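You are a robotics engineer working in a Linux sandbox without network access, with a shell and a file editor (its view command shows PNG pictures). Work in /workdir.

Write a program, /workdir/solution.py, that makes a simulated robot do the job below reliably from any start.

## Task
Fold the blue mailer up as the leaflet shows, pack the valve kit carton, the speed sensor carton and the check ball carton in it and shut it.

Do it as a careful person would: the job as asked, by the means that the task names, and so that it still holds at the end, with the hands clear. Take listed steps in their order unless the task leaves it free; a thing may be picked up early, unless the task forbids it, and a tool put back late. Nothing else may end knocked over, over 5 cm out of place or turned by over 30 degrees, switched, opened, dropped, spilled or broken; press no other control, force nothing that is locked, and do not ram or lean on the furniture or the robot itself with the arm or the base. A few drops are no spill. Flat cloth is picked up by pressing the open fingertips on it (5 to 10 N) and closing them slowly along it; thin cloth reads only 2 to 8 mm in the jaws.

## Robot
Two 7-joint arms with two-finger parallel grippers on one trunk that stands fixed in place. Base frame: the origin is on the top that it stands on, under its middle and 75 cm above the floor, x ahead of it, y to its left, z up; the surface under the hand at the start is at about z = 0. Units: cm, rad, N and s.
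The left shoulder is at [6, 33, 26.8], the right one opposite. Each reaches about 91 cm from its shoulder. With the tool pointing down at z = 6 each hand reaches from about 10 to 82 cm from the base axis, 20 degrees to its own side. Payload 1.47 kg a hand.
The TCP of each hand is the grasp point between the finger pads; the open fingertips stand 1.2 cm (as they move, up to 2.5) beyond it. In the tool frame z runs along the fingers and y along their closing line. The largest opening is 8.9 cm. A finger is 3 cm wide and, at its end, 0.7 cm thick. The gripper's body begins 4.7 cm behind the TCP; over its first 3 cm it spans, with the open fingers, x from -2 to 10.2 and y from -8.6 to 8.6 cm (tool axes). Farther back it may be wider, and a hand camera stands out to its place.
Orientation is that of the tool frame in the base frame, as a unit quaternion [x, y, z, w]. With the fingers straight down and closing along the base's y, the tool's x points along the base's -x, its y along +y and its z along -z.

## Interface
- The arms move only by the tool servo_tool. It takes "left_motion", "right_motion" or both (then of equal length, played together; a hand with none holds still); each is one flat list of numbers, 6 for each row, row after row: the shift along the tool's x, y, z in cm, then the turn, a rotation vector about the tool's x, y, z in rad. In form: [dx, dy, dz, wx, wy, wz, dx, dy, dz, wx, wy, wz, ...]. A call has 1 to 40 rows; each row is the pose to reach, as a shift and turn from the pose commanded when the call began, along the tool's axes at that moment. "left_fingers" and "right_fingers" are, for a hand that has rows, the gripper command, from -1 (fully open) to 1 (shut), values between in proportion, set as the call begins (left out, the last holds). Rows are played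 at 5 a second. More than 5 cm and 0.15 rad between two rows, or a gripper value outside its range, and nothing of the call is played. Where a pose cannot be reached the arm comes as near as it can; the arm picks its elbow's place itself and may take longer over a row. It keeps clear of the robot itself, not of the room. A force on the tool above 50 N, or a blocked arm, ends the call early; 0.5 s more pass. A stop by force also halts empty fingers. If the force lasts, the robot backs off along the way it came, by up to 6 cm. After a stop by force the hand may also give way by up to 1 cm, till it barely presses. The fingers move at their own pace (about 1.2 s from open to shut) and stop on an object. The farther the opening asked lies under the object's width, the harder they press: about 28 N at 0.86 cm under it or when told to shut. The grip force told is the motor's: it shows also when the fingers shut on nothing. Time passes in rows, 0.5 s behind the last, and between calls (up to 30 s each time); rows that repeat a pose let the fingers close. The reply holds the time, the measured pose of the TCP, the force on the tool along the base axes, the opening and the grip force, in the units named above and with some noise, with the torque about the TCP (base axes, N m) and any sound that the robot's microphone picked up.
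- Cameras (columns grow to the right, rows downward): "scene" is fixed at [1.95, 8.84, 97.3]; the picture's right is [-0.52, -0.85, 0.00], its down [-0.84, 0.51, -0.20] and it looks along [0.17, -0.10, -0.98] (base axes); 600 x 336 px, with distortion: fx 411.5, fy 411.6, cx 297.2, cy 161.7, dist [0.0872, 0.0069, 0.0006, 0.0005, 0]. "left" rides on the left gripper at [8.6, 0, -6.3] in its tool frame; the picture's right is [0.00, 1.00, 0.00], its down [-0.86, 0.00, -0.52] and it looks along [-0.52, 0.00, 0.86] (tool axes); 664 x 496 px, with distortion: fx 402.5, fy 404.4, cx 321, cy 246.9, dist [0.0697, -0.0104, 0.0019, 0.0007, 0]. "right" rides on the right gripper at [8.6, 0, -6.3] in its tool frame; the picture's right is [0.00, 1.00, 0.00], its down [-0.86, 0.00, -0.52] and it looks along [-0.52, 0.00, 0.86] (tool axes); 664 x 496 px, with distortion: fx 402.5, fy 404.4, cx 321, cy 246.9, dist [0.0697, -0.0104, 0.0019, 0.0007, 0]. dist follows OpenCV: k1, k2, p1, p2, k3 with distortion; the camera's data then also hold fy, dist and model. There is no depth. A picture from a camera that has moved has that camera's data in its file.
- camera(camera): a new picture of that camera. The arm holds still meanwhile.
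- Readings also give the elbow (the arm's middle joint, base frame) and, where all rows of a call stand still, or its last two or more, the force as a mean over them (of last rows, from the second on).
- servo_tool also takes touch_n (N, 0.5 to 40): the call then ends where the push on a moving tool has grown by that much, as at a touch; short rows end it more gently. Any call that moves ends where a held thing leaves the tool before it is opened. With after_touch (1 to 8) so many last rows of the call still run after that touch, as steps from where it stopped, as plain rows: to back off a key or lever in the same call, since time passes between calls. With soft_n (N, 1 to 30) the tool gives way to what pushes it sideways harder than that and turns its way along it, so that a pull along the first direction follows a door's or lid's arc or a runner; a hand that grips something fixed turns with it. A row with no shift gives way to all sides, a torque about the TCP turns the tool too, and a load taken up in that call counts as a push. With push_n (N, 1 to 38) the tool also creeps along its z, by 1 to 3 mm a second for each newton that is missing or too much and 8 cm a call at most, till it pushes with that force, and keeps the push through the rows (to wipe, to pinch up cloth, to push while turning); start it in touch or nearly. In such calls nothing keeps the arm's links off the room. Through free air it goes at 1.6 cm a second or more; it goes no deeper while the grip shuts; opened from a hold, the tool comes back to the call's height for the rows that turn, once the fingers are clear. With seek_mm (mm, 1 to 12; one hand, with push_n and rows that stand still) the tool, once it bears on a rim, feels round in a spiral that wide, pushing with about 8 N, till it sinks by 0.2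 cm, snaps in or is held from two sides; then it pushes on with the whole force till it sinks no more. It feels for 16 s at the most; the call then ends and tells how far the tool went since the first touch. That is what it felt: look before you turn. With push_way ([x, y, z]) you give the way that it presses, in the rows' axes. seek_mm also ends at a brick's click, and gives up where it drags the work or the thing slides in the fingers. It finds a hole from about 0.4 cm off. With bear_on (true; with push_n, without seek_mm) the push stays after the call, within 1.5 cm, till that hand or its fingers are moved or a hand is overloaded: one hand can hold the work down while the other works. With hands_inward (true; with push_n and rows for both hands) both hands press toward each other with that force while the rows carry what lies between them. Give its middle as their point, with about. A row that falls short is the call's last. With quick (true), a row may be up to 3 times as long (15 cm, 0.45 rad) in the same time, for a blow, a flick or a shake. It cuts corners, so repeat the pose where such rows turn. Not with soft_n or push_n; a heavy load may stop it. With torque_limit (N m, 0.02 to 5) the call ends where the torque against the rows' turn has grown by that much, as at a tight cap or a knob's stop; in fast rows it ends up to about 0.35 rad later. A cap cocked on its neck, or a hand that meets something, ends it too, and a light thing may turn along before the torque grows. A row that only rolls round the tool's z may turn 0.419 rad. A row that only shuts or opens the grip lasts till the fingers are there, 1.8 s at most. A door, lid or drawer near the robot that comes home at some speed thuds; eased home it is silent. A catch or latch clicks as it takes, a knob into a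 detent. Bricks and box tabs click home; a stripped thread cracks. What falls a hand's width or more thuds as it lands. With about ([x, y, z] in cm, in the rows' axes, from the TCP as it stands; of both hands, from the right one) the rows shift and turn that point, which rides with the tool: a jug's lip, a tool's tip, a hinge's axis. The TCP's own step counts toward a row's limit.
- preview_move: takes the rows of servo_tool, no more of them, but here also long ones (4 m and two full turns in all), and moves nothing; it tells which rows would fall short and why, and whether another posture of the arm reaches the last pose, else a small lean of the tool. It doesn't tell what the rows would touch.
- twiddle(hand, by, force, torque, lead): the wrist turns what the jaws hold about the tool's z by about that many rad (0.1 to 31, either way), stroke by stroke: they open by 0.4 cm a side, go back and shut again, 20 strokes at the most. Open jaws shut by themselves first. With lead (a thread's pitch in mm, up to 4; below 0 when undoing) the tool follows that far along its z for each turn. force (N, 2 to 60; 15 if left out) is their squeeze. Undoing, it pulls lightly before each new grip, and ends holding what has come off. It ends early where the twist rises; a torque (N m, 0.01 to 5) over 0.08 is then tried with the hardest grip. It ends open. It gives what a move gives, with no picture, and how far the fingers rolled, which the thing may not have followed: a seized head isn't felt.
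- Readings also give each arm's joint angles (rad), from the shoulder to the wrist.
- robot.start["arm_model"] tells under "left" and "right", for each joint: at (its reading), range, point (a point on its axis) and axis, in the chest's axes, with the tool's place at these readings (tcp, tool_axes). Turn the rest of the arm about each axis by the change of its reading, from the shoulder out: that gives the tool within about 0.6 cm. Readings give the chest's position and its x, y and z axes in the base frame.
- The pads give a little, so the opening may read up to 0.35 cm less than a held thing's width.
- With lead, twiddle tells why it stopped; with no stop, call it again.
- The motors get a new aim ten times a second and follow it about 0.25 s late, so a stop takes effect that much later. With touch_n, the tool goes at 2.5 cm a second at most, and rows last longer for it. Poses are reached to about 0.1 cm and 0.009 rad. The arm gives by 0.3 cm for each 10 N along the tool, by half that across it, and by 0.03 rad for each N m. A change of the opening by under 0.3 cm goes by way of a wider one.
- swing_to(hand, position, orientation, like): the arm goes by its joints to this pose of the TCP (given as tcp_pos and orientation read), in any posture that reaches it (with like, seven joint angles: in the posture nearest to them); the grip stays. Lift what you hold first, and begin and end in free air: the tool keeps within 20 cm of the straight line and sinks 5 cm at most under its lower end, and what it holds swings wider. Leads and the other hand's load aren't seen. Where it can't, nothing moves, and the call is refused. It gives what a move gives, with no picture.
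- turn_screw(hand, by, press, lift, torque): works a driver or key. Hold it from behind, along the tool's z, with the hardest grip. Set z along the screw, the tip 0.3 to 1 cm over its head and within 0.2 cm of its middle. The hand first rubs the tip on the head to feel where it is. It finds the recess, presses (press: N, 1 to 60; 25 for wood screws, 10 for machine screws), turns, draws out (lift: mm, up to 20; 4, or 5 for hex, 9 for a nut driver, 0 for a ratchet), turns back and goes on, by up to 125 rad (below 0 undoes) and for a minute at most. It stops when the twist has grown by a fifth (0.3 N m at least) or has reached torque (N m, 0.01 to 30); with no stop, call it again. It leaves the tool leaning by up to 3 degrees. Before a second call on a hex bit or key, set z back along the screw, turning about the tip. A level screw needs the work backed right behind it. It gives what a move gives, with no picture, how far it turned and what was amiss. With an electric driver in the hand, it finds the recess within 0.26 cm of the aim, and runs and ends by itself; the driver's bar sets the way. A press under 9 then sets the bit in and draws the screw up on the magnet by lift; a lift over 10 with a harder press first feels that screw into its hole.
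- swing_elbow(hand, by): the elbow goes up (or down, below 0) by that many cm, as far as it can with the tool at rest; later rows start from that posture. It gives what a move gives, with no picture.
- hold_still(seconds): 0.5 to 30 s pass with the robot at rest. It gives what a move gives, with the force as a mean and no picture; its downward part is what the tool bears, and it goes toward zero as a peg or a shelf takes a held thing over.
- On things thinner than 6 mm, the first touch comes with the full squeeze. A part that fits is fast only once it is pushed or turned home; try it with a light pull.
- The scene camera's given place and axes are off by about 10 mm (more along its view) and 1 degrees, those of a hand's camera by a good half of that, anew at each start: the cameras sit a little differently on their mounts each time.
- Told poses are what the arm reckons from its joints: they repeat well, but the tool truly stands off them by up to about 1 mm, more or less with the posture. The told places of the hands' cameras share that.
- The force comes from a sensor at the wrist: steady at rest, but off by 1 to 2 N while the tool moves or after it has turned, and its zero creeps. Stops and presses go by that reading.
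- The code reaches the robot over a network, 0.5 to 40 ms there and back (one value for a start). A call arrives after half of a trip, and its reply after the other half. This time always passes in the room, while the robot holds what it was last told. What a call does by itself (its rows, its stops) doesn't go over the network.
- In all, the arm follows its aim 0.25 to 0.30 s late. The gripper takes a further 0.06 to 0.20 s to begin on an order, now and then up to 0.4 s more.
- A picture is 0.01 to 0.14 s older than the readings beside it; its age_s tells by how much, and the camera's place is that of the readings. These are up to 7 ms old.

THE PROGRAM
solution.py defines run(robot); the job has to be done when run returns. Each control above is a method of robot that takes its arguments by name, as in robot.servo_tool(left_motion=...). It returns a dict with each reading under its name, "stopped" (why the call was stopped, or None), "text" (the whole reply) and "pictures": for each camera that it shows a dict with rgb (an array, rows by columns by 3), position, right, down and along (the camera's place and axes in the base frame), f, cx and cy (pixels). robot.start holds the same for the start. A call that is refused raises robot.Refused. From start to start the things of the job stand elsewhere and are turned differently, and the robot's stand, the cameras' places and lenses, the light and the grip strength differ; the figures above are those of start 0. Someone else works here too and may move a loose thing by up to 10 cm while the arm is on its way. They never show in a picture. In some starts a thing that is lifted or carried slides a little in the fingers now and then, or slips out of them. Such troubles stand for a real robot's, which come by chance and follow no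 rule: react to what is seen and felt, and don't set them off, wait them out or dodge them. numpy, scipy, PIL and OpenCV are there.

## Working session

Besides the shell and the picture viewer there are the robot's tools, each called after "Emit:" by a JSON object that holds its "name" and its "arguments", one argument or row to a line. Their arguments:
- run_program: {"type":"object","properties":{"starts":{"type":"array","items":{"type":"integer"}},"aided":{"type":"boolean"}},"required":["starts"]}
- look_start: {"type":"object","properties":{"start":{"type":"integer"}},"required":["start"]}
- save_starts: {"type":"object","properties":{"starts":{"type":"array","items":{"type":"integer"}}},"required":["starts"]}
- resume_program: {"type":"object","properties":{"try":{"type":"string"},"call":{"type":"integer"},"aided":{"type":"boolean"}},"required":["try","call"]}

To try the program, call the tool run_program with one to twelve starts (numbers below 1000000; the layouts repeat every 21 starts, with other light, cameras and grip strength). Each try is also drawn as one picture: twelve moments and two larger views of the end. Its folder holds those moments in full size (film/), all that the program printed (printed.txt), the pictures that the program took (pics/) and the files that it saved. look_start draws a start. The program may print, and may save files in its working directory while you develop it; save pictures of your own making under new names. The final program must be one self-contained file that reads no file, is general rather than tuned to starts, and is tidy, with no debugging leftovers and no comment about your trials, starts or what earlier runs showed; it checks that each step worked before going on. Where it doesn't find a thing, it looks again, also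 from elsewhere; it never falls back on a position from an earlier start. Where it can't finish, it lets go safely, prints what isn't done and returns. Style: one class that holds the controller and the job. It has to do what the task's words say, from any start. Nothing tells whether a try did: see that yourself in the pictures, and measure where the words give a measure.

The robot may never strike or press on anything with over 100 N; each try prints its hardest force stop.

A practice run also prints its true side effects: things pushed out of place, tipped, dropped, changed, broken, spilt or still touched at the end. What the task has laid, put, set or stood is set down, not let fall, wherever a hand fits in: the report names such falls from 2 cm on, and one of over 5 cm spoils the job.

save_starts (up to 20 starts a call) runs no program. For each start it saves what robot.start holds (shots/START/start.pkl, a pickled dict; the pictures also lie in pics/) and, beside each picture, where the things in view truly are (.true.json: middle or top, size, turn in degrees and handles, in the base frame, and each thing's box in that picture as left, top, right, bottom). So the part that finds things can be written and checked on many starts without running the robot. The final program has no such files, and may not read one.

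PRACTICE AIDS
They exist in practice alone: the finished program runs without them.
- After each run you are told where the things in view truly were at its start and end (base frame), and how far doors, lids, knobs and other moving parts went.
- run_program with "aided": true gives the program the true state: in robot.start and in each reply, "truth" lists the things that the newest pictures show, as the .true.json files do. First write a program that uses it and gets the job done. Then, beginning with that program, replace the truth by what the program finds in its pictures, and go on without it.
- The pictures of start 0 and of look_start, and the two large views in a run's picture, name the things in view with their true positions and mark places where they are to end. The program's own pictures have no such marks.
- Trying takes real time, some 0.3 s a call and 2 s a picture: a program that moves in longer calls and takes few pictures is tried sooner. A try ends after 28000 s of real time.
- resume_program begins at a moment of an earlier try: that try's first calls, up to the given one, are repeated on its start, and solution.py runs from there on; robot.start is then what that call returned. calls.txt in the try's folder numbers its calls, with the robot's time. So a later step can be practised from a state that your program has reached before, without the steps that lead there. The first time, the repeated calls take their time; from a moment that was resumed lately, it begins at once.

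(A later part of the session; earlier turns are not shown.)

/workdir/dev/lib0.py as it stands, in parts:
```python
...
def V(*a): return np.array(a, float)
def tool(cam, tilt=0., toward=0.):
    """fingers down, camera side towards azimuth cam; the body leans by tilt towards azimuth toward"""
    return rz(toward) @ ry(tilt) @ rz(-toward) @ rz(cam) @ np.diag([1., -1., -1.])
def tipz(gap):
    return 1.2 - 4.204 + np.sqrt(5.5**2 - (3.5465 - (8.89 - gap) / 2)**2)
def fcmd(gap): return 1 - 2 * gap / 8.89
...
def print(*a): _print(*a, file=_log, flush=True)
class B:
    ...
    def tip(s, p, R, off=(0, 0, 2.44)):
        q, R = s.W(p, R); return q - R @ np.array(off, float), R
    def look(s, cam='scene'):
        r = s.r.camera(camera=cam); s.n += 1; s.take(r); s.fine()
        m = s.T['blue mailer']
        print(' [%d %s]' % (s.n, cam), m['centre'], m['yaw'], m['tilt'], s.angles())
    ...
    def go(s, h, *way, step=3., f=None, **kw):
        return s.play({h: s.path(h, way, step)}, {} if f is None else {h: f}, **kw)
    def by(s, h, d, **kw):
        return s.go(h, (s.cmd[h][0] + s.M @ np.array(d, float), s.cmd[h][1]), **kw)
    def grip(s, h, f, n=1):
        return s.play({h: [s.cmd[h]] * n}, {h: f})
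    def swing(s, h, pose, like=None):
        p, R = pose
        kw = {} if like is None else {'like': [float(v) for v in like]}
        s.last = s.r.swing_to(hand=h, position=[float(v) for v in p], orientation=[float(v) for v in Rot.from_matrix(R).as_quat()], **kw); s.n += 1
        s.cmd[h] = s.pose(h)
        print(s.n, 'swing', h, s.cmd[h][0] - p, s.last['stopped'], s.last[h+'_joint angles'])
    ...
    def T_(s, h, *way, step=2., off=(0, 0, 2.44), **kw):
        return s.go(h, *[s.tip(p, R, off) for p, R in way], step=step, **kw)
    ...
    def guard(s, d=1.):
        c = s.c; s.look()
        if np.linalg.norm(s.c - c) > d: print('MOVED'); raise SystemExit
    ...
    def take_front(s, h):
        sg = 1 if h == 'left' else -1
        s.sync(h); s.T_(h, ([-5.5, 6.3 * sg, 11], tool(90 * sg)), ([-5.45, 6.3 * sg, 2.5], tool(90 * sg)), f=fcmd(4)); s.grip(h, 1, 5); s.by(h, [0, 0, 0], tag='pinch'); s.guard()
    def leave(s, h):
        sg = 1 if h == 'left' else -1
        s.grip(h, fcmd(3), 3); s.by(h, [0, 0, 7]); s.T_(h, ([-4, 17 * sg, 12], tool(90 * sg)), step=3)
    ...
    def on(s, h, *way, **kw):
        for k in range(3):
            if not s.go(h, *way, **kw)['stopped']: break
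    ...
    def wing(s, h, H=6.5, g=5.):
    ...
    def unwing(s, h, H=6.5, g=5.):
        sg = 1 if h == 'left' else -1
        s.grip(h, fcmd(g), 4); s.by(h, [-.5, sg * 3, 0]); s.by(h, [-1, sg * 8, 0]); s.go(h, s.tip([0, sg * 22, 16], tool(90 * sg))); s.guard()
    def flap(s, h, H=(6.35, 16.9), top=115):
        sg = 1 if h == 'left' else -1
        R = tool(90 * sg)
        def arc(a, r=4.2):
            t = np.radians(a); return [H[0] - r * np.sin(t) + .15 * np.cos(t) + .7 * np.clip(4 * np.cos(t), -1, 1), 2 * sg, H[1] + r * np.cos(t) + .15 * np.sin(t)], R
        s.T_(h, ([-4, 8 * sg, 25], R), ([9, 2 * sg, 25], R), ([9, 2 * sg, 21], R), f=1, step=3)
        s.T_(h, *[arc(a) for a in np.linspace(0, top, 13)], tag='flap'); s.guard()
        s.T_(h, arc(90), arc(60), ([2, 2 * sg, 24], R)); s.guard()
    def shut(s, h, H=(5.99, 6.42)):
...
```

```bash
cd /workdir; cat >> dev/lib0.py <<'EOF'
    def pack(s, h, name, v, v2=None):
        sg = 1 if h == 'left' else -1
        for k in range(4):
            s.look(h); t = s.T[name + ' carton']; width = t['size'][1]; a = (t['yaw'] + 90) % 180 + 90
            R = tool(180, 8, 180); R0 = tool(a, 8, a); g = width + .8; o = V(0, 0, tipz(width))
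            p = V(*t['centre'][:2], .35) - R0 @ o; up = V(0, 0, 2.5)
            s.go(h, (p + 3 * up, R0), (p, R0), f=fcmd(width + 2.5), step=2.5)
            s.grip(h, fcmd(width - .6), 5)
            s.go(h, (p + up, R0), s.tip([.4, sg * 15, 2.8], R, o), s.tip([.4, sg * 15, 8], R, o), s.tip([.4, v, 8], R, o), s.tip([.4, v, 1.3], R, o), step=2.5, tag='carry')
            if s.last[h + '_finger_gap'] > width - .3: break
            s.by(h, [0, 0, 8])
        s.by(h, [0, 0, -1.2], touch_n=2, step=.3, tag='set')
        s.grip(h, fcmd(g), 3); s.by(h, [0, 0, 2.5])
        if v2 is not None:
            sg = np.sign(v2)
            s.T_(h, ([.4, v - sg * (width / 2 + 1.5), 3.4], R), f=1); s.grip(h, 1, 2)
            s.T_(h, ([.4, v - sg * (width / 2 + 1.5), .9], R), ([.4, v2 - sg * (width / 2 + .7), .9], R), ([.4, v2 - sg * (width / 2 + 1.2), 1.2], R), step=.5)
        s.T_(h, ([.4, v * .5, 11], R), ([-2, v * .5, 13], R), ([8, 28 * sg, 14], R), step=3)
EOF
dev/x <<'EOF'
def run(robot):
    b = B(robot); b.look(); h='left'
    b.pack('left', 'valve kit', 2.6, 4.4)
    b.swing(h, b.tip([6,20,16], tool(90)), like=[.7,.3,0,2.3,0,.5,2.4])
    b.pack('right', 'speed sensor', -2.5, -4.4)
    b.pack('right', 'check ball', -.01, None); b.T_('right', ([8,-28,14], tool(180,8,180)))
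    b.swing('right', b.tip([0,-17,16], tool(-90)), like=[.9,0,0,2.7,0,.4,2.5])
    b.look(); b.take_front('right')
    b.wing('left'); b.unwing('left')
    b.leave('right'); b.take_front('left'); b.wing('right')
    b.grip('left', fcmd(3), 3); b.by('left', [0,0,8]); b.flap('left'); b.unwing('right')
    b.T_('right', ([3,-28,20], tool(-90)), step=3)
    b.shut('left')
    b.T_('left', ([-3,-4,17], tool(90))); b.look('left'); robot.hold_still(seconds=3); b.look()
EOF
sed -i "s/s.T_(h, (\[.4, v \* .5, 11\], R), (\[-2, v \* .5, 13\], R), (\[8, 28 \* sg, 14\], R), step=3)/s.T_(h, ([.4, v * .5, 11], R), ([-2, v * .5, 13], R), ([-2, 18 * sg, 13], R), ([8, 28 * sg, 14], R), step=3)/" solution.py dev/lib0.py
```

```text
(no output)
```

Emit:
{"name": "resume_program", "arguments": {
  "try": "runs/059_start0",
  "call": 263,
  "aided": true
}}

```text
start 0: the program ran to its end; ended at 586 s after 90 calls; force stops 0; side effects: parts mailer lid is still touched; parts mailer flap is still touched; picture: runs/063_start0/film.png
truly, at the start (base frame, cm): blue mailer middle [13.0, -0.9, 0.2], turned -92.0 degrees; valve kit carton middle [23.6, 23.8, 0.9], turned -110.0 degrees; blue mailer inside top [13.4, -0.9, 0.3], turned -92.0 degrees; speed sensor carton middle [32.5, -20.9, 0.9], turned 63.0 degrees; check ball carton middle [23.1, -22.9, 0.8], turned 168.0 degrees; leaflet middle [51.6, 3.6, 13.3], turned -95.0 degrees; blue mailer left lid wing middle [30.3, 9.1, 0.2], turned to 0.0 degrees (shut 90.0, open 0.0); blue mailer tuck flap middle [38.0, -1.7, 0.2], turned to 0.0 degrees (shut 90.0, open 0.0); blue mailer lid middle [29.9, -1.4, 0.2], turned to 0.0 degrees (shut 90.0, open 0.0); blue mailer left back ear middle [21.8, 10.2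, 0.2], turned to -0.0 degrees (shut 90.0, open 0.0); blue mailer back wall middle [21.6, -1.2, 0.2], turned to -0.0 degrees (shut 90.0, open 0.0); blue mailer right lid wing middle [29.6, -11.9, 0.2], turned to 0.0 degrees (shut 90.0, open 0.0); blue mailer right back ear middle [21.0, -12.5, 0.2], turned to -0.0 degrees (shut 90.0, open 0.0); blue mailer left outer wall middle [13.4, 11.6, 0.2], turned to 0.0 degrees (shut 90.0, open 0.0); blue mailer left wall top middle [13.5, 15.1, 0.2], turned to -0.0 degrees (shut 90.0, open 0.0); blue mailer left inner wall middle [13.6, 18.5, 0.2], turned to -0.0 degrees (shut 90.0, open 0.0)
truly, at the end (base frame, cm): blue mailer middle [23.4, 0.2, 0.2], turned -91.0 degrees; valve kit carton middle [23.8, 5.2, 1.2], turned -180.0 degrees; blue mailer inside top [23.8, 0.2, 0.3], turned -91.0 degrees; speed sensor carton middle [23.6, -4.8, 1.2], turned -1.0 degrees; check ball carton middle [23.7, 0.0, 1.1], turned -179.0 degrees; blue mailer tuck flap middle [24.5, 0.2, 18.3], turned to 46.2 degrees (shut 90.0, open 0.0); blue mailer lid middle [27.7, 0.1, 11.6], turned to 8.9 degrees (shut 90.0, open 0.0); blue mailer right lid wing middle [25.4, -7.5, 11.2], turned to 103.1 degrees (shut 90.0, open 0.0); blue mailer left lid wing middle [25.5, 8.3, 11.2], turned to 90.9 degrees (shut 90.0, open 0.0); blue mailer right wall top middle [23.3, -8.8, 6.5], turned to 82.7 degrees (shut 90.0, open 0.0); blue mailer back wall middle [28.7, 0.1, 3.3], turned to 91.2 degrees (shut 90.0, open 0.0); blue mailer left wall top middle [23.5, 9.2, 6.5], turned to 81.7 degrees (shut 90.0, open 0.0); blue mailer front wall middle [18.0, 0.2, 3.3], turned to 90.0 degrees (shut 90.0, open 0.0); blue mailer right inner wall middle [23.3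, -8.5, 3.4], turned to 96.6 degrees (shut 90.0, open 0.0); blue mailer left inner wall middle [23.5, 8.8, 3.5], turned to 97.5 degrees (shut 90.0, open 0.0); blue mailer right back ear middle [26.2, -8.9, 3.1], turned to 89.5 degrees (shut 90.0, open 0.0)
truly, parts that move: blue mailer left lid wing turns from 90 (shut) to 0 (open) degrees: 0 at the start, -0.2 to 172 on the way, 90.9 at the end; blue mailer tuck flap turns from 90 (shut) to 0 (open) degrees: 0 at the start, 0 to 110.2 on the way, 46.2 at the end; blue mailer lid turns from 90 (shut) to 0 (open) degrees: 0 at the start, -1.2 to 8.9 on the way, 8.9 at the end; blue mailer left back ear turns from 90 (shut) to 0 (open) degrees: -0 at the start, -0 to 89.5 on the way, 89.5 at the end; blue mailer back wall turns from 90 (shut) to 0 (open) degrees: -0 at the start, -0 to 91.2 on the way, 91.2 at the end; blue mailer right lid wing turns from 90 (shut) to 0 (open) degrees: 0 at the start, -0.1 to 172 on the way, 103.1 at the end; blue mailer right back ear turns from 90 (shut) to 0 (open) degrees: -0 at the start, -0 to 89.5 on the way, 89.5 at the end; blue mailer left outer wall turns from 90 (shut) to 0 (open) degrees: 0 at the start, 0 to 89.6 on the way, 89.6 at the end
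```

```bash
cd /workdir; dev/l "cut -c1-200" | grep -v '   J'; tail -1 $(ls -d runs/*|tail -1)/calls.txt
```

```text
/workdir/runs/063_start0
12:59:56
 [1 scene] [25.0, 0.1, 0.2] -90.0 0 Lwall top 82, Louter 90, Linner 98, Rwall top 83, flap 4, Router 90, Rinner 97, back 85
 [2 left] [25.0, 0.1, 0.2] -90.0 0 
5 carry l tip [0.31 2.76 1.24] err [-0.08  0.15 -0.06] F [ 0.1 -0.2 -0.5] gap 3.6 
6 set l tip [0.3  2.76 0.68] err [-0.09  0.15  0.58] F [-0.3 -0.2  0.4] gap 3.6 stopped in row 4 (left hand): the force on the tool changed by as much
13 swing left [ 0.02 -0.    0.01] None [0.433, -0.628, 0.044, 2.723, 0.028, 1.045, 2.023]
 [14 right] [25.0, 0.0, 0.2] -90.0 0 front 87
17 carry r tip [ 0.33 -2.48  1.09] err [-0.07  0.02 -0.21] F [-0.1 -0.2 -0.4] gap 3.8 
18 set r tip [ 0.35 -2.47  0.66] err [-0.05  0.03  0.56] F [ 0.2 -0.3  0.3] gap 3.8 stopped in row 4 (right hand): the force on the tool changed by as muc
 [25 right] [25.0, 0.0, 0.2] -90.0 0 
28 carry r tip [  1.51 -19.66   2.78] err [  1.09 -19.63   1.52] F [-0.2  0.2 -0.2] gap 2.75 stopped in row 10 (right hand): the held thing left the tool; the comm
 [30 right] [25.0, 0.0, 0.2] -90.0 0 Rfront ear 89
33 carry r tip [ 0.42 -0.07  1.38] err [ 0.02 -0.06  0.08] F [-0.4  0.6  1.2] gap 3.4 
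34 set r tip [ 0.39 -0.1   1.38] err [-0.   -0.09  1.28] F [-0.5 -0.1  0.8] gap 3.4 stopped in row 2 (right hand): the force on the tool changed by as muc
39 swing right [ 0.03 -0.01  0.04] None [0.724, -0.785, -0.023, 2.812, -0.019, 1.114, 2.286]
 [40 scene] [25.0, 0.0, 0.2] -90.0 0 
43 pinch r tip [-5.54 -6.32  2.55] err [-0.1  -0.02  0.05] F [1.3 0.4 0.9] gap 0.28 
 [44 scene] [24.9, 0.1, 0.2] -90.0 0 front 89
46 wing l tip [ 5.29  9.14 12.  ] err [-0.06  0.03 -0.01] F [1.2 1.8 1.3] gap 5.08 
 [47 scene] [24.9, -0.1, 0.2] -90.0 0 Lwing 82, lid 2
48 wing l tip [ 6.27  5.57 12.01] err [-0.07  0.01  0.01] F [-0.2  0.7  1.3] gap 5.05 
 [49 scene] [24.9, 0.0, 0.2] -91.0 0 Lwing 141, lid -1
50 pinch l tip [ 6.19  5.51 12.03] err [-0.14 -0.03  0.04] F [-1.8   0.18  2.4 ] gap 0.75 
 [51 scene] [24.8, 0.0, 0.2] -90.0 0 Lwing 172, lid 4
 [52 left] [24.9, 0.0, 0.2] -90.0 0 Rback ear 89, Lback ear 89
 [57 scene] [24.8, 0.0, 0.2] -90.0 0 lid -1, Lwing 91
63 pinch l tip [-5.47  6.32  2.52] err [-0.02  0.02  0.02] F [-0.8  0.2  2.5] gap 0.28 
 [64 scene] [24.7, 0.0, 0.2] -90.0 0 
66 wing r tip [ 5.34 -9.23 11.97] err [-0.01 -0.12 -0.04] F [ 1.1 -2.1 -0.3] gap 5.05 
 [67 scene] [24.7, 0.2, 0.2] -90.0 0 Rwing 82, lid 3
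68 wing r tip [ 6.26 -5.59 11.9 ] err [-0.09 -0.04 -0.1 ] F [-0.21 -1.1  -0.4 ] gap 5.0 
 [69 scene] [24.8, 0.1, 0.2] -89.0 0 Rwing 140, lid -1
70 pinch r tip [ 6.21 -5.57 11.9 ] err [-0.11 -0.03 -0.1 ] F [-1.01 -0.59 -0.5 ] gap 0.75 
 [71 scene] [24.8, 0.1, 0.2] -90.0 0 Rwing 172, lid 4
 [72 right] [24.8, 0.1, 0.2] -90.0 0 
76 flap l tip [ 1.72  1.93 15.47] err [-0.07 -0.07  0.19] F [ 1.1 -0.5  4.3] gap 0.0 
 [77 scene] [25.0, 0.1, 0.2] -90.0 0 flap 110, lid 6
 [79 scene] [25.2, 0.1, 0.2] -91.0 0 flap 55
 [84 scene] [25.2, 0.3, 0.2] -91.0 0 lid -0, Rwing 103
87 on l tip [ 5.22 -0.05 16.92] err [ 0.03 -0.05  0.24] F [ 0.81 -0.49  4.8 ] gap 4.2 
 [88 scene] [25.2, 0.3, 0.2] -91.0 0 
89 lid l tip [ 0.16 -0.26 14.31] err [ 0.45 -0.22  1.44] F [ 2.27  7.54 26.1 ] gap 5.0 
 [90 scene] [23.4, 0.2, 0.2] -91.0 0 flap 46, lid 9, back 91
MOVED
353 585.5 s camera
```

```bash
cd /workdir; tail -12 runs/063_start0/calls.txt; python3 - <<'EOF'
import glob
from PIL import Image
fs=sorted(glob.glob('/workdir/runs/063_start0/pics/*scene.png'))[-4:]
print(fs)
ims=[Image.open(f).crop((150,30,400,220)).resize((500,380),Image.LANCZOS) for f in fs]
W=Image.new('RGB',(1000,760))
for i,m in enumerate(ims): W.paste(m,(i%2*500,i//2*380))
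W.save('/workdir/tmp/m.png')
EOF
```

```text
342 572.0 s camera
343 574.2 s servo_tool
344 575.2 s servo_tool
345 576.4 s servo_tool
346 578.7 s servo_tool
347 578.8 s camera
348 579.9 s servo_tool
349 580.9 s servo_tool
350 582.7 s servo_tool
351 582.7 s camera
352 585.5 s servo_tool
353 585.5 s camera
['/workdir/runs/063_start0/pics/391_scene.png', '/workdir/runs/063_start0/pics/396_scene.png', '/workdir/runs/063_start0/pics/400_scene.png', '/workdir/runs/063_start0/pics/402_scene.png']
```

View /workdir/tmp/m.png

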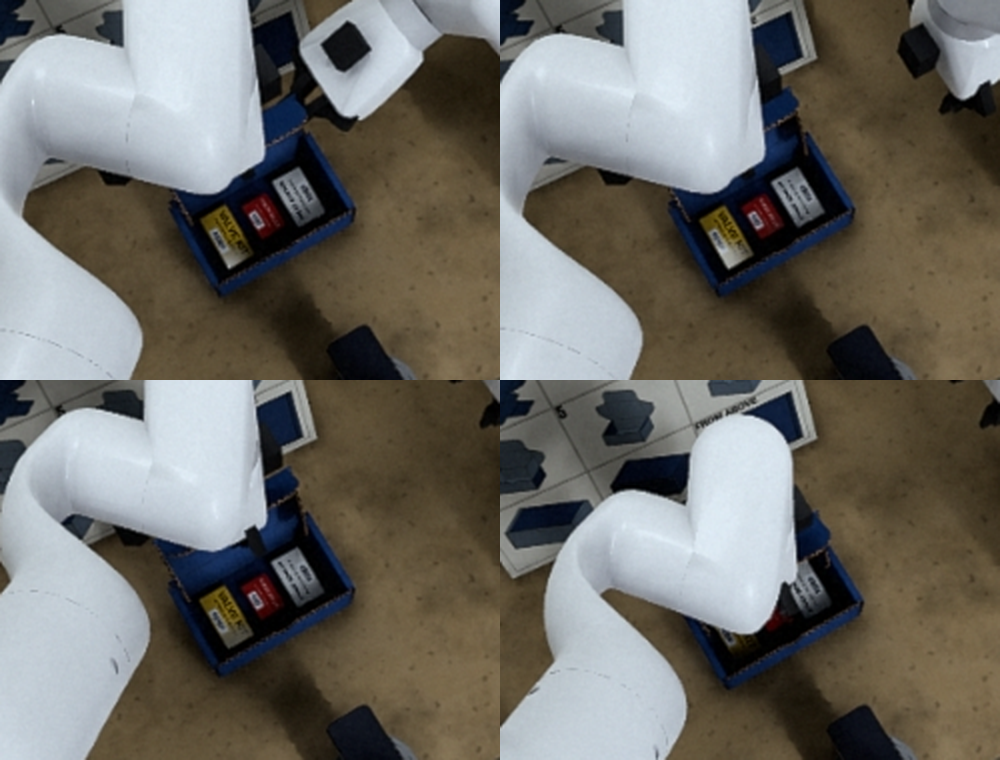

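```bash
cd /workdir; cat >> dev/lib0.py <<'EOF'
    def flap(s, h, H=(6.35, 16.9), top=105, g=4.6):
        sg = 1 if h == 'left' else -1
        R = tool(90 * sg); o = (0, 0, tipz(g))
        def arc(a, r=3.8):
            t = np.radians(a); return [g / 2 + H[0] - r * np.sin(t) + .15 * np.cos(t) + .35 + .35 * np.clip(4 * np.cos(t), -1, 1), 0, H[1] + r * np.cos(t) + .15 * np.sin(t)], R
        s.T_(h, ([-4, 8 * sg, 25], R), ([10.5, 0, 25], R), ([10.5, 0, 20.8], R), f=fcmd(g), step=3, off=o)
        s.T_(h, *[arc(a) for a in np.linspace(0, top, 13)], tag='flap', off=o); s.guard()
    def shut(s, h, H=(5.8, 6.42), g0=4.6):
        sg = 1 if h == 'left' else -1
        def at(th, lam, g, psi=None, dA=None, back=0., up=0.):
            t, d = np.radians(th), np.radians(th - lam)
            if dA is None: dA = g * np.sin(d) + (g * np.cos(d) - .3) * np.tan(np.radians(psi - 90)) - .15
            r = 10.46 - dA; R = tool(90 * sg, lam, 180); l = np.radians(lam)
            A = V(H[0] - r * np.sin(t) + .15 * np.cos(t) + back, 0, H[1] + r * np.cos(t) + .15 * np.sin(t) + up)
            return s.tip(A - g / 2 * V(np.cos(l), 0, np.sin(l)), R, (0, 0, tipz(g)))
        s.go(h, *[at(a, 0, g0, 104) for a in range(0, 16, 5)], tag='lid', step=1); s.guard()
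        s.go(h, *[at(a, 0, g0, 104) for a in range(20, 36, 5)], tag='lid'); s.guard()
        s.go(h, *[at(a, max(0, a - 45), 5.7, 107) for a in (35, 35, 40, 45, 50, 54)], f=fcmd(5.7), tag='lid'); s.guard()
        s.go(h, *[at(a, max(0, a - 45), 5.7, 107) for a in (57, 60, 63)], tag='lid'); s.guard()
        s.go(h, at(65, 16, 5.7, dA=3.5), at(67, 12, 5.7, dA=2.5), tag='slide', step=.7); s.guard()
        s.go(h, *[at(a, 12, 5.7, dA=2.8) for a in (72, 77, 82, 87)], tag='lid'); s.guard()
        s.by(h, [0, 0, -1.5], touch_n=6, step=.2, tag='home'); s.guard()
        s.by(h, [0, 0, 8], step=1); s.guard()
EOF
dev/x <<'EOF'
def run(robot):
    b = B(robot); b.look()
    if abs(b.last['right_finger_gap'] - .75) > .2: print('diverged'); return
    b.grip('left', fcmd(3), 3); b.by('left', [0,0,8]); b.flap('left'); b.unwing('right')
    b.T_('right', ([3,-28,20], tool(-90)), step=3)
    b.shut('left')
    b.T_('left', ([-3,-4,17], tool(90))); b.look('left'); robot.hold_still(seconds=3); b.look()
EOF
```

```text
(no output)
```

Emit:
{"name": "resume_program", "arguments": {
  "try": "runs/063_start0",
  "call": 335,
  "aided": true
}}

```text
start 0: the program ran to its end; ended at 567 s after 1 calls; force stops 1, the hardest at 50 N; side effects: parts mailer right side is still touched; parts mailer right roll is still touched; ball carton was dropped, not set down; check ball carton was let fall 9 cm into its place; picture: runs/064_start0/film.png
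truly, at the start (base frame, cm): blue mailer middle [13.0, -0.9, 0.2], turned -92.0 degrees; valve kit carton middle [23.6, 23.8, 0.9], turned -110.0 degrees; blue mailer inside top [13.4, -0.9, 0.3], turned -92.0 degrees; speed sensor carton middle [32.5, -20.9, 0.9], turned 63.0 degrees; check ball carton middle [23.1, -22.9, 0.8], turned 168.0 degrees; leaflet middle [51.6, 3.6, 13.3], turned -95.0 degrees; blue mailer left lid wing middle [30.3, 9.1, 0.2], turned to 0.0 degrees (shut 90.0, open 0.0); blue mailer tuck flap middle [38.0, -1.7, 0.2], turned to 0.0 degrees (shut 90.0, open 0.0); blue mailer lid middle [29.9, -1.4, 0.2], turned to 0.0 degrees (shut 90.0, open 0.0); blue mailer left back ear middle [21.8, 10.2, 0.2], turned to -0.0 degrees (shut 90.0, open 0.0); blue mailer back wall middle [21.6, -1.2, 0.2], turned to -0.0 degrees (shut 90.0, open 0.0); blue mailer right lid wing middle [29.6, -11.9, 0.2], turned to 0.0 degrees (shut 90.0, open 0.0); blue mailer right back ear middle [21.0, -12.5, 0.2], turned to -0.0 degrees (shut 90.0, open 0.0); blue mailer left outer wall middle [13.4, 11.6, 0.2], turned to 0.0 degrees (shut 90.0, open 0.0); blue mailer left wall top middle [13.5, 15.1, 0.2], turned to -0.0 degrees (shut 90.0, open 0.0); blue mailer left inner wall middle [13.6, 18.5, 0.2], turned to -0.0 degrees (shut 90.0, open 0.0)
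truly, at the end (base frame, cm): blue mailer middle [29.1, 10.9, 0.2], turned -131.0 degrees; valve kit carton middle [30.5, 13.4, 1.2], turned 141.0 degrees; blue mailer inside top [29.4, 10.7, 0.3], turned -131.0 degrees; check ball carton middle [28.7, 10.1, 1.1], turned 140.0 degrees; blue mailer right wall top middle [23.2, 4.1, 6.5], turned to 87.4 degrees (shut 90.0, open 0.0); blue mailer right outer wall middle [23.0, 3.9, 3.3], turned to 89.5 degrees (shut 90.0, open 0.0); blue mailer right inner wall middle [23.4, 4.4, 3.4], turned to 91.9 degrees (shut 90.0, open 0.0); blue mailer right lid wing middle [27.4, -1.5, 11.6], turned to -1.1 degrees (shut 90.0, open 0.0); blue mailer right back ear middle [25.7, 1.9, 3.4], turned to 89.4 degrees (shut 90.0, open 0.0); blue mailer front wall middle [24.9, 14.6, 3.3], turned to 86.7 degrees (shut 90.0, open 0.0); blue mailer back wall middle [33.5, 7.2, 3.3], turned to 83.6 degrees (shut 90.0, open 0.0); blue mailer lid middle [34.2, 6.5, 11.6], turned to -0.9 degrees (shut 90.0, open 0.0); blue mailer tuck flap middle [34.9, 5.9, 19.6], turned to 3.2 degrees (shut 90.0, open 0.0); blue mailer left inner wall middle [34.8, 17.5, 3.5], turned to 97.6 degrees (shut 90.0, open 0.0); blue mailer left wall top middle [35.0, 17.7, 6.5], turned to 81.7 degrees (shut 90.0, open 0.0); blue mailer left outer wall middle [35.2, 18.0, 3.3], turned to 89.6 degrees (shut 90.0, open 0.0)
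truly, parts that move: blue mailer left lid wing turns from 90 (shut) to 0 (open) degrees: 0 at the start, -1.4 to 0 on the way, -1.4 at the end; blue mailer tuck flap turns from 90 (shut) to 0 (open) degrees: 0 at the start, 0 to 4.1 on the way, 3.2 at the end; blue mailer lid turns from 90 (shut) to 0 (open) degrees: 0 at the start, -3.1 to 0.4 on the way, -0.9 at the end; blue mailer left back ear turns from 90 (shut) to 0 (open) degrees: -0 at the start, -0 to -0 on the way, -0 at the end; blue mailer back wall turns from 90 (shut) to 0 (open) degrees: -0 at the start, -0 to 84.6 on the way, 83.6 at the end; blue mailer right lid wing turns from 90 (shut) to 0 (open) degrees: 0 at the start, -1.1 to 0 on the way, -1.1 at the end; blue mailer right back ear turns from 90 (shut) to 0 (open) degrees: -0 at the start, -0 to 89.4 on the way, 89.4 at the end; blue mailer left outer wall turns from 90 (shut) to 0 (open) degrees: 0 at the start, 0 to 89.6 on the way, 89.6 at the end
```

```bash
cd /workdir; dev/l "cut -c1-200" | grep -v '   J'; tail -1 $(ls -d runs/*|tail -1)/calls.txt
```

```text
/workdir/runs/064_start0
13:10:53
 [1 scene] [29.1, 10.9, 0.2] -131.0 0 Rwall top 87, Router 90, Rinner 92, Rback ear 89, front 87, back 84, flap 3, Linner 98, Lwall top 82, Louter 90
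diverged
336 567.2 s camera
```

```bash
cd /workdir; sed -i 's/(\[.4, v2 - sg \* (width \/ 2 + .7), .9\], R), (\[.4, v2 - sg \* (width \/ 2 + 1.2), 1.2\], R), step=.5)$/([.4, v2 - sg * (width \/ 2 + 1.25), .9], R), ([.4, v2 - sg * (width \/ 2 + 1.7), 1.2], R), step=.5)/; s/v - sg \* (width \/ 2 + 1.5)/v - sg * (width \/ 2 + 1.8)/g' dev/lib0.py; dev/x <<'EOF'
def run(robot):
    b = B(robot); b.look(); h='left'
    b.pack('left', 'valve kit', 2.6, 4.6)
    b.swing(h, b.tip([6,20,16], tool(90)), like=[.7,.3,0,2.3,0,.5,2.4])
    b.pack('right', 'speed sensor', -2.5, -4.6)
    b.pack('right', 'check ball', -.01, None); b.T_('right', ([8,-28,14], tool(180,8,180)))
    b.swing('right', b.tip([0,-17,16], tool(-90)), like=[.9,0,0,2.7,0,.4,2.5])
    b.look(); b.take_front('right')
    b.wing('left'); b.unwing('left')
    b.leave('right'); b.take_front('left'); b.wing('right')
    b.grip('left', fcmd(3), 3); b.by('left', [0,0,8]); b.flap('left'); b.unwing('right')
    b.T_('right', ([3,-28,20], tool(-90)), step=3)
    b.shut('left')
    b.T_('left', ([-3,-4,17], tool(90))); b.look('left'); robot.hold_still(seconds=3); b.look()
EOF
```

```text
(no output)
```

Emit:
{"name": "resume_program", "arguments": {
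  "try": "runs/059_start0",
  "call": 263,
  "aided": true
}}

```text
start 0: the program ran to its end; ended at 596 s after 103 calls; force stops 0; side effects: none; picture: runs/065_start0/film.png
truly, at the start (base frame, cm): blue mailer middle [13.0, -0.9, 0.2], turned -92.0 degrees; valve kit carton middle [23.6, 23.8, 0.9], turned -110.0 degrees; blue mailer inside top [13.4, -0.9, 0.3], turned -92.0 degrees; speed sensor carton middle [32.5, -20.9, 0.9], turned 63.0 degrees; check ball carton middle [23.1, -22.9, 0.8], turned 168.0 degrees; leaflet middle [51.6, 3.6, 13.3], turned -95.0 degrees; blue mailer left lid wing middle [30.3, 9.1, 0.2], turned to 0.0 degrees (shut 90.0, open 0.0); blue mailer tuck flap middle [38.0, -1.7, 0.2], turned to 0.0 degrees (shut 90.0, open 0.0); blue mailer lid middle [29.9, -1.4, 0.2], turned to 0.0 degrees (shut 90.0, open 0.0); blue mailer left back ear middle [21.8, 10.2, 0.2], turned to -0.0 degrees (shut 90.0, open 0.0); blue mailer back wall middle [21.6, -1.2, 0.2], turned to -0.0 degrees (shut 90.0, open 0.0); blue mailer right lid wing middle [29.6, -11.9, 0.2], turned to 0.0 degrees (shut 90.0, open 0.0); blue mailer right back ear middle [21.0, -12.5, 0.2], turned to -0.0 degrees (shut 90.0, open 0.0); blue mailer left outer wall middle [13.4, 11.6, 0.2], turned to 0.0 degrees (shut 90.0, open 0.0); blue mailer left wall top middle [13.5, 15.1, 0.2], turned to -0.0 degrees (shut 90.0, open 0.0); blue mailer left inner wall middle [13.6, 18.5, 0.2], turned to -0.0 degrees (shut 90.0, open 0.0)
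truly, at the end (base frame, cm): blue mailer middle [23.5, 0.1, 0.2], turned -91.0 degrees; blue mailer lid middle [23.8, 0.1, 8.1], turned to 70.1 degrees (shut 90.0, open 0.0); blue mailer tuck flap middle [18.6, 0.2, 7.0], turned to 103.9 degrees (shut 90.0, open 0.0); blue mailer right wall top middle [23.4, -8.9, 6.5], turned to 82.7 degrees (shut 90.0, open 0.0); blue mailer right lid wing middle [22.9, -7.6, 6.0], turned to 102.7 degrees (shut 90.0, open 0.0); blue mailer right inner wall middle [23.4, -8.5, 3.4], turned to 96.6 degrees (shut 90.0, open 0.0); blue mailer right outer wall middle [23.4, -9.2, 3.3], turned to 89.6 degrees (shut 90.0, open 0.0); blue mailer front wall middle [18.1, 0.2, 3.3], turned to 89.8 degrees (shut 90.0, open 0.0); blue mailer back wall middle [28.8, 0.1, 3.3], turned to 91.2 degrees (shut 90.0, open 0.0); blue mailer left wall top middle [23.6, 9.1, 6.5], turned to 81.7 degrees (shut 90.0, open 0.0); blue mailer left inner wall middle [23.6, 8.8, 3.5], turned to 97.6 degrees (shut 90.0, open 0.0); blue mailer left outer wall middle [23.6, 9.5, 3.3], turned to 89.6 degrees (shut 90.0, open 0.0); leaflet middle [51.6, 3.6, 13.3], turned -95.0 degrees
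truly, parts that move: blue mailer left lid wing turns from 90 (shut) to 0 (open) degrees: 0 at the start, -0.2 to 172 on the way, 91.9 at the end; blue mailer tuck flap turns from 90 (shut) to 0 (open) degrees: 0 at the start, 0 to 112.7 on the way, 103.9 at the end; blue mailer lid turns from 90 (shut) to 0 (open) degrees: 0 at the start, -1.5 to 70.2 on the way, 70.1 at the end; blue mailer left back ear turns from 90 (shut) to 0 (open) degrees: -0 at the start, -0 to 89.5 on the way, 89.5 at the end; blue mailer back wall turns from 90 (shut) to 0 (open) degrees: -0 at the start, -0 to 91.2 on the way, 91.2 at the end; blue mailer right lid wing turns from 90 (shut) to 0 (open) degrees: 0 at the start, -0.1 to 172 on the way, 102.7 at the end; blue mailer right back ear turns from 90 (shut) to 0 (open) degrees: -0 at the start, -0 to 89.5 on the way, 89.5 at the end; blue mailer left outer wall turns from 90 (shut) to 0 (open) degrees: 0 at the start, 0 to 89.6 on the way, 89.6 at the end
```

```bash
cd /workdir; dev/l "cut -c1-200" | grep -v '   J' | grep -A40 'carry\|flap l' | grep -v 'wing [lr]\|swing\|set [lr]'; tail -1 $(ls -d runs/*|tail -1)/calls.txt
```

```text
5 carry l tip [0.29 2.71 1.21] err [-0.1   0.11 -0.09] F [ 0.1 -0.1 -0.5] gap 3.6 
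 [14 right] [25.1, 0.0, 0.2] -90.0 0 front 87
17 carry r tip [ 0.32 -2.47  1.11] err [-0.09  0.04 -0.19] F [ 0.  -0.1 -0.5] gap 3.8 
 [25 right] [25.1, 0.0, 0.2] -90.0 0 
28 carry r tip [  1.43 -19.6    2.72] err [  1.03 -19.57   1.46] F [-0.2  0.2  0.1] gap 2.8 stopped in row 10 (right hand): the held thing left the tool; the comm
 [30 right] [25.1, 0.0, 0.2] -90.0 0 Rfront ear 89
33 carry r tip [ 0.46 -0.01  1.48] err [ 0.05 -0.01  0.18] F [ 0.1  0.2 -0.5] gap 3.4 
 [40 scene] [25.1, 0.0, 0.2] -90.0 0 
43 pinch r tip [-5.37 -6.31  2.51] err [ 0.06 -0.01  0.01] F [0.9 0.5 0.6] gap 0.28 
 [44 scene] [25.1, 0.0, 0.2] -90.0 0 front 89
 [47 scene] [25.1, -0.1, 0.2] -90.0 0 Lwing 85, lid 3
 [49 scene] [25.2, -0.1, 0.2] -91.0 0 Lwing 140, lid -2
50 pinch l tip [ 6.24  5.5  11.98] err [-0.09 -0.05 -0.01] F [-2.2  -0.13  2.2 ] gap 0.75 
 [51 scene] [25.1, 0.0, 0.2] -90.0 0 Lwing 172, lid 4
 [52 left] [25.1, 0.0, 0.2] -90.0 0 Rback ear 89, Lback ear 89
 [57 scene] [25.1, 0.0, 0.2] -90.0 0 lid -1, Lwing 92
63 pinch l tip [-5.37  6.12  2.54] err [ 0.08 -0.17  0.04] F [ 0.4 -0.4  1.1] gap 0.28 
 [64 scene] [25.2, 0.0, 0.2] -90.0 0 
 [67 scene] [25.2, 0.1, 0.2] -90.0 0 Rwing 82, lid 3
 [69 scene] [25.2, 0.0, 0.2] -89.0 0 Rwing 139, lid -1
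70 pinch r tip [ 6.25 -5.55 12.03] err [-0.08 -0.01  0.03] F [-1.59  0.92  0.4 ] gap 0.75 
 [71 scene] [25.2, 0.0, 0.2] -90.0 0 Rwing 172, lid 4
 [72 right] [25.2, 0.0, 0.2] -90.0 0 
76 flap l tip [ 5.01 -0.15 16.27] err [ 0.07 -0.15  0.19] F [-0.1  0.1  4.7] gap 4.72 
 [77 scene] [25.5, 0.0, 0.2] -91.0 0 flap 97
 [82 scene] [25.5, 0.0, 0.2] -91.0 0 flap 99, lid 7, Rwing 103
84 lid l tip [ 1.54 -0.16 14.75] err [ 0.07 -0.15  0.18] F [ 0.31 -0.49  3.8 ] gap 4.72 
 [85 scene] [25.5, 0.0, 0.2] -91.0 0 flap 103, lid 14, back 89
86 lid l tip [-0.43 -0.17 12.54] err [ 0.03 -0.17  0.21] F [-0.79 -0.81  4.4 ] gap 4.67 
 [87 scene] [25.5, 0.0, 0.2] -91.0 0 flap 108, lid 32
88 lid l tip [-1.25 -0.22  9.57] err [ 0.06 -0.22  0.26] F [-1.   -0.31  6.1 ] gap 5.8 
 [89 scene] [25.5, 0.0, 0.2] -91.0 0 flap 112, lid 47, back 90
90 lid l tip [-1.66 -0.21  8.36] err [ 0.03 -0.2   0.18] F [-1.2  -0.31  5.4 ] gap 5.85 
 [91 scene] [25.5, 0.0, 0.2] -91.0 0 lid 56
92 slide l tip [-4.25 -0.17  9.2 ] err [ 0.01 -0.17  0.11] F [-0.2 -0.1  3.1] gap 5.75 
 [93 scene] [25.5, 0.0, 0.2] -91.0 0 flap 109, lid 51
94 lid l tip [-4.25 -0.3   8.24] err [ 0.36 -0.3   1.86] F [ 0.11 -0.7   2.1 ] gap 5.67 stopped in row 4 (left hand): the held thing left the tool; the comman
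 [95 scene] [25.5, 0.0, 0.2] -91.0 0 flap 106, lid 62
96 home l tip [-4.27 -0.24  7.55] err [-0.01  0.06  0.81] F [-0.2  0.1  0.4] gap 5.67 stopped in row 7 (left hand): the force on the tool changed by as much
 [97 scene] [25.5, 0.0, 0.2] -91.0 0 lid 70, flap 104
 [99 scene] [25.5, 0.0, 0.2] -91.0 0 
 [101 left] [25.5, 0.0, 0.2] -91.0 0 
 [102 scene] [23.5, 0.1, 0.2] -91.0 0 
366 596.2 s camera
```

```bash
cd /workdir; cat >> dev/lib0.py <<'EOF'
    def shut(s, h, g0=4.6):
        sg = 1 if h == 'left' else -1
        def at(th, lam, g, psi=None, dA=None):
            t, d = np.radians(th), np.radians(th - lam); H = (np.interp(th, [0, 20], [5.9, 5.35]), 6.45)
            if dA is None: dA = g * np.sin(d) + (g * np.cos(d) - .3) * np.tan(np.radians(psi - 90)) - .15
            r = 10.46 - dA; R = tool(90 * sg, lam, 180); l = np.radians(lam)
            A = V(H[0] - r * np.sin(t) + .15 * np.cos(t), 0, H[1] + r * np.cos(t) + .15 * np.sin(t))
            return s.tip(A - g / 2 * V(np.cos(l), 0, np.sin(l)), R, (0, 0, tipz(g)))
        s.go(h, *[at(a, 0, g0, 106) for a in range(5, 36, 5)], tag='lid', step=1); s.guard()
        s.go(h, *[at(a, max(0, a - 45), 5.7, 110) for a in (35, 35, 40, 45, 50, 54)], f=fcmd(5.7), tag='lid'); s.guard()
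        s.go(h, *[at(a, max(0, a - 45), 5.7, 110) for a in (57, 60, 63)], tag='lid'); s.guard(); print(s.T['front wall']['centre'], s.T['lid']['centre'])
        for a, lam in ((67, 13), (72, 7), (80, 0), (86, -8)): s.on(h, at(a, lam, 5.7, dA=5.1), tag='lid', step=.5); s.guard()
        s.by(h, [0, 0, -1.5], touch_n=8, step=.2, tag='home'); s.guard()
        s.by(h, [0, 0, 8], step=1); s.guard()
EOF
dev/x <<'EOF'
def run(robot):
    b = B(robot); b.look(); h='left'
    b.pack('left', 'valve kit', 2.6, 4.6)
    b.swing(h, b.tip([6,20,16], tool(90)), like=[.7,.3,0,2.3,0,.5,2.4])
    b.pack('right', 'speed sensor', -2.5, -4.6)
    b.pack('right', 'check ball', -.01, None); b.T_('right', ([8,-28,14], tool(180,8,180)))
    b.swing('right', b.tip([0,-17,16], tool(-90)), like=[.9,0,0,2.7,0,.4,2.5])
    b.look(); print([b.T[n + ' carton']['centre'] for n in ('valve kit', 'speed sensor', 'check ball')]); b.take_front('right')
    b.wing('left'); b.unwing('left')
    b.leave('right'); b.take_front('left'); b.wing('right')
    b.grip('left', fcmd(3), 3); b.by('left', [0,0,8]); b.flap('left'); b.unwing('right')
    b.T_('right', ([3,-28,20], tool(-90)), step=3)
    b.shut('left')
    b.T_('left', ([-3,-4,17], tool(90))); b.look('left'); robot.hold_still(seconds=10); b.look()
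EOF
```

```text
(no output)
```

Emit:
{"name": "resume_program", "arguments": {
  "try": "runs/059_start0",
  "call": 263,
  "aided": true
}}

```text
start 0: the program ran to its end; ended at 598 s after 101 calls; force stops 0; side effects: none; picture: runs/066_start0/film.png
truly, at the start (base frame, cm): blue mailer middle [13.0, -0.9, 0.2], turned -92.0 degrees; valve kit carton middle [23.6, 23.8, 0.9], turned -110.0 degrees; blue mailer inside top [13.4, -0.9, 0.3], turned -92.0 degrees; speed sensor carton middle [32.5, -20.9, 0.9], turned 63.0 degrees; check ball carton middle [23.1, -22.9, 0.8], turned 168.0 degrees; leaflet middle [51.6, 3.6, 13.3], turned -95.0 degrees; blue mailer left lid wing middle [30.3, 9.1, 0.2], turned to 0.0 degrees (shut 90.0, open 0.0); blue mailer tuck flap middle [38.0, -1.7, 0.2], turned to 0.0 degrees (shut 90.0, open 0.0); blue mailer lid middle [29.9, -1.4, 0.2], turned to 0.0 degrees (shut 90.0, open 0.0); blue mailer left back ear middle [21.8, 10.2, 0.2], turned to -0.0 degrees (shut 90.0, open 0.0); blue mailer back wall middle [21.6, -1.2, 0.2], turned to -0.0 degrees (shut 90.0, open 0.0); blue mailer right lid wing middle [29.6, -11.9, 0.2], turned to 0.0 degrees (shut 90.0, open 0.0); blue mailer right back ear middle [21.0, -12.5, 0.2], turned to -0.0 degrees (shut 90.0, open 0.0); blue mailer left outer wall middle [13.4, 11.6, 0.2], turned to 0.0 degrees (shut 90.0, open 0.0); blue mailer left wall top middle [13.5, 15.1, 0.2], turned to -0.0 degrees (shut 90.0, open 0.0); blue mailer left inner wall middle [13.6, 18.5, 0.2], turned to -0.0 degrees (shut 90.0, open 0.0)
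truly, at the end (base frame, cm): blue mailer middle [25.2, 0.2, 0.2], turned -92.0 degrees; blue mailer lid middle [25.2, 0.2, 6.2], turned to 91.3 degrees (shut 90.0, open 0.0); blue mailer right wall top middle [24.9, -8.8, 6.5], turned to 82.7 degrees (shut 90.0, open 0.0); blue mailer right lid wing middle [25.1, -7.5, 4.0], turned to 102.4 degrees (shut 90.0, open 0.0); blue mailer front wall middle [19.8, 0.3, 3.3], turned to 89.1 degrees (shut 90.0, open 0.0); blue mailer tuck flap middle [20.1, 0.3, 3.2], turned to 88.3 degrees (shut 90.0, open 0.0); blue mailer right inner wall middle [24.9, -8.5, 3.4], turned to 96.6 degrees (shut 90.0, open 0.0); blue mailer right front ear middle [21.9, -8.7, 3.2], turned to 89.5 degrees (shut 90.0, open 0.0); blue mailer right outer wall middle [24.9, -9.2, 3.3], turned to 89.6 degrees (shut 90.0, open 0.0); blue mailer back wall middle [30.5, 0.0, 3.3], turned to 91.2 degrees (shut 90.0, open 0.0); blue mailer left wall top middle [25.5, 9.2, 6.5], turned to 81.7 degrees (shut 90.0, open 0.0); blue mailer left inner wall middle [25.5, 8.8, 3.5], turned to 97.6 degrees (shut 90.0, open 0.0); leaflet middle [51.6, 3.6, 13.3], turned -95.0 degrees
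truly, parts that move: blue mailer left lid wing turns from 90 (shut) to 0 (open) degrees: 0 at the start, -0.2 to 172 on the way, 91.1 at the end; blue mailer tuck flap turns from 90 (shut) to 0 (open) degrees: 0 at the start, 0 to 107.7 on the way, 88.3 at the end; blue mailer lid turns from 90 (shut) to 0 (open) degrees: 0 at the start, -1.3 to 91.3 on the way, 91.3 at the end; blue mailer left back ear turns from 90 (shut) to 0 (open) degrees: -0 at the start, -0 to 89.5 on the way, 89.5 at the end; blue mailer back wall turns from 90 (shut) to 0 (open) degrees: -0 at the start, -0 to 91.2 on the way, 91.2 at the end; blue mailer right lid wing turns from 90 (shut) to 0 (open) degrees: 0 at the start, -0.1 to 172 on the way, 102.4 at the end; blue mailer right back ear turns from 90 (shut) to 0 (open) degrees: -0 at the start, -0 to 89.5 on the way, 89.5 at the end; blue mailer left outer wall turns from 90 (shut) to 0 (open) degrees: 0 at the start, 0 to 89.6 on the way, 89.6 at the end
```

```bash
cd /workdir; grep '^\[\[' $(ls -d runs/*|tail -1)/log.txt; dev/l "cut -c1-200" | grep -A40 'flap l'; tail -1 $(ls -d runs/*|tail -1)/calls.txt; python3 -c "
from PIL import Image; import glob
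d=sorted(glob.glob('/workdir/runs/*'))[-1]
Image.open(d+'/film.png').crop((0,600,1280,1000)).save('/workdir/tmp/m.png')"
```

```text
[[25.4, 4.9, 1.2], [25.4, -4.9, 1.2], [25.4, 0.0, 1.1]]
71 flap l tip [ 5.   -0.05 16.2 ] err [ 0.06 -0.05  0.13] F [0.1 0.9 4.8] gap 4.67 
 [72 scene] [25.4, 0.2, 0.2] -92.0 0 flap 100, lid 5
 [77 scene] [25.4, 0.2, 0.2] -92.0 0 lid 9, Rwing 103
79 lid l tip [-0.78 -0.1  12.57] err [ 0.03 -0.09  0.29] F [ 0.14 -1.1   5.8 ] gap 4.75 
 [80 scene] [25.4, 0.2, 0.2] -92.0 0 flap 102, lid 32, back 91
81 lid l tip [-1.67 -0.12  9.37] err [-0.07 -0.12  0.14] F [ 0.14 -1.4   3.7 ] gap 5.85 
 [82 scene] [25.5, 0.1, 0.2] -92.0 0 flap 107, lid 50
83 lid l tip [-2.01 -0.08  8.21] err [-0.06 -0.08  0.11] F [ 0.58 -2.48  2.9 ] gap 5.85 
 [84 scene] [25.5, 0.1, 0.2] -92.0 0 lid 59
[20.1, 0.3, 3.3] [26.2, 0.1, 9.1]
85 lid l tip [-2.25 -0.03  8.3 ] err [ 0.01 -0.    0.25] F [ 0.33 -0.99  1.9 ] gap 5.72 stopped in row 1 (left hand): the held thing left the tool; the comman
86 lid l tip [-2.23 -0.06  8.27] err [ 0.06 -0.06  0.22] F [ 0.8  -0.08  4.7 ] gap 5.75 
 [87 scene] [25.5, 0.1, 0.2] -92.0 0 lid 61
88 lid l tip [-2.44 -0.05  8.12] err [ 0.09 -0.06  0.21] F [ 0.33 -0.89  5.7 ] gap 5.75 
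 [89 scene] [25.5, 0.1, 0.2] -92.0 0 flap 105, lid 67
90 lid l tip [-2.68 -0.12  7.71] err [ 0.08 -0.12  0.17] F [-0.26 -1.31  4.  ] gap 5.72 
 [91 scene] [25.5, 0.1, 0.2] -92.0 0 lid 76, flap 101
92 lid l tip [-2.78 -0.07  7.55] err [ 0.03 -0.07  0.17] F [0.19 0.31 4.  ] gap 5.72 
 [93 scene] [25.5, 0.1, 0.2] -92.0 0 lid 83, flap 96
94 home l tip [-2.47 -0.09  6.59] err [ 0.31 -0.09  0.71] F [-1.19 -0.24  2.3 ] gap 5.75 stopped in row 8 (left hand): the force on the tool changed by as much
 [95 scene] [25.5, 0.1, 0.2] -92.0 0 lid 91, flap 88
 [97 scene] [25.2, 0.2, 0.2] -92.0 0 
 [99 left] [25.2, 0.2, 0.2] -92.0 0 Rfront ear 90
 [100 scene] [25.2, 0.2, 0.2] -92.0 0 
364 597.8 s camera
```

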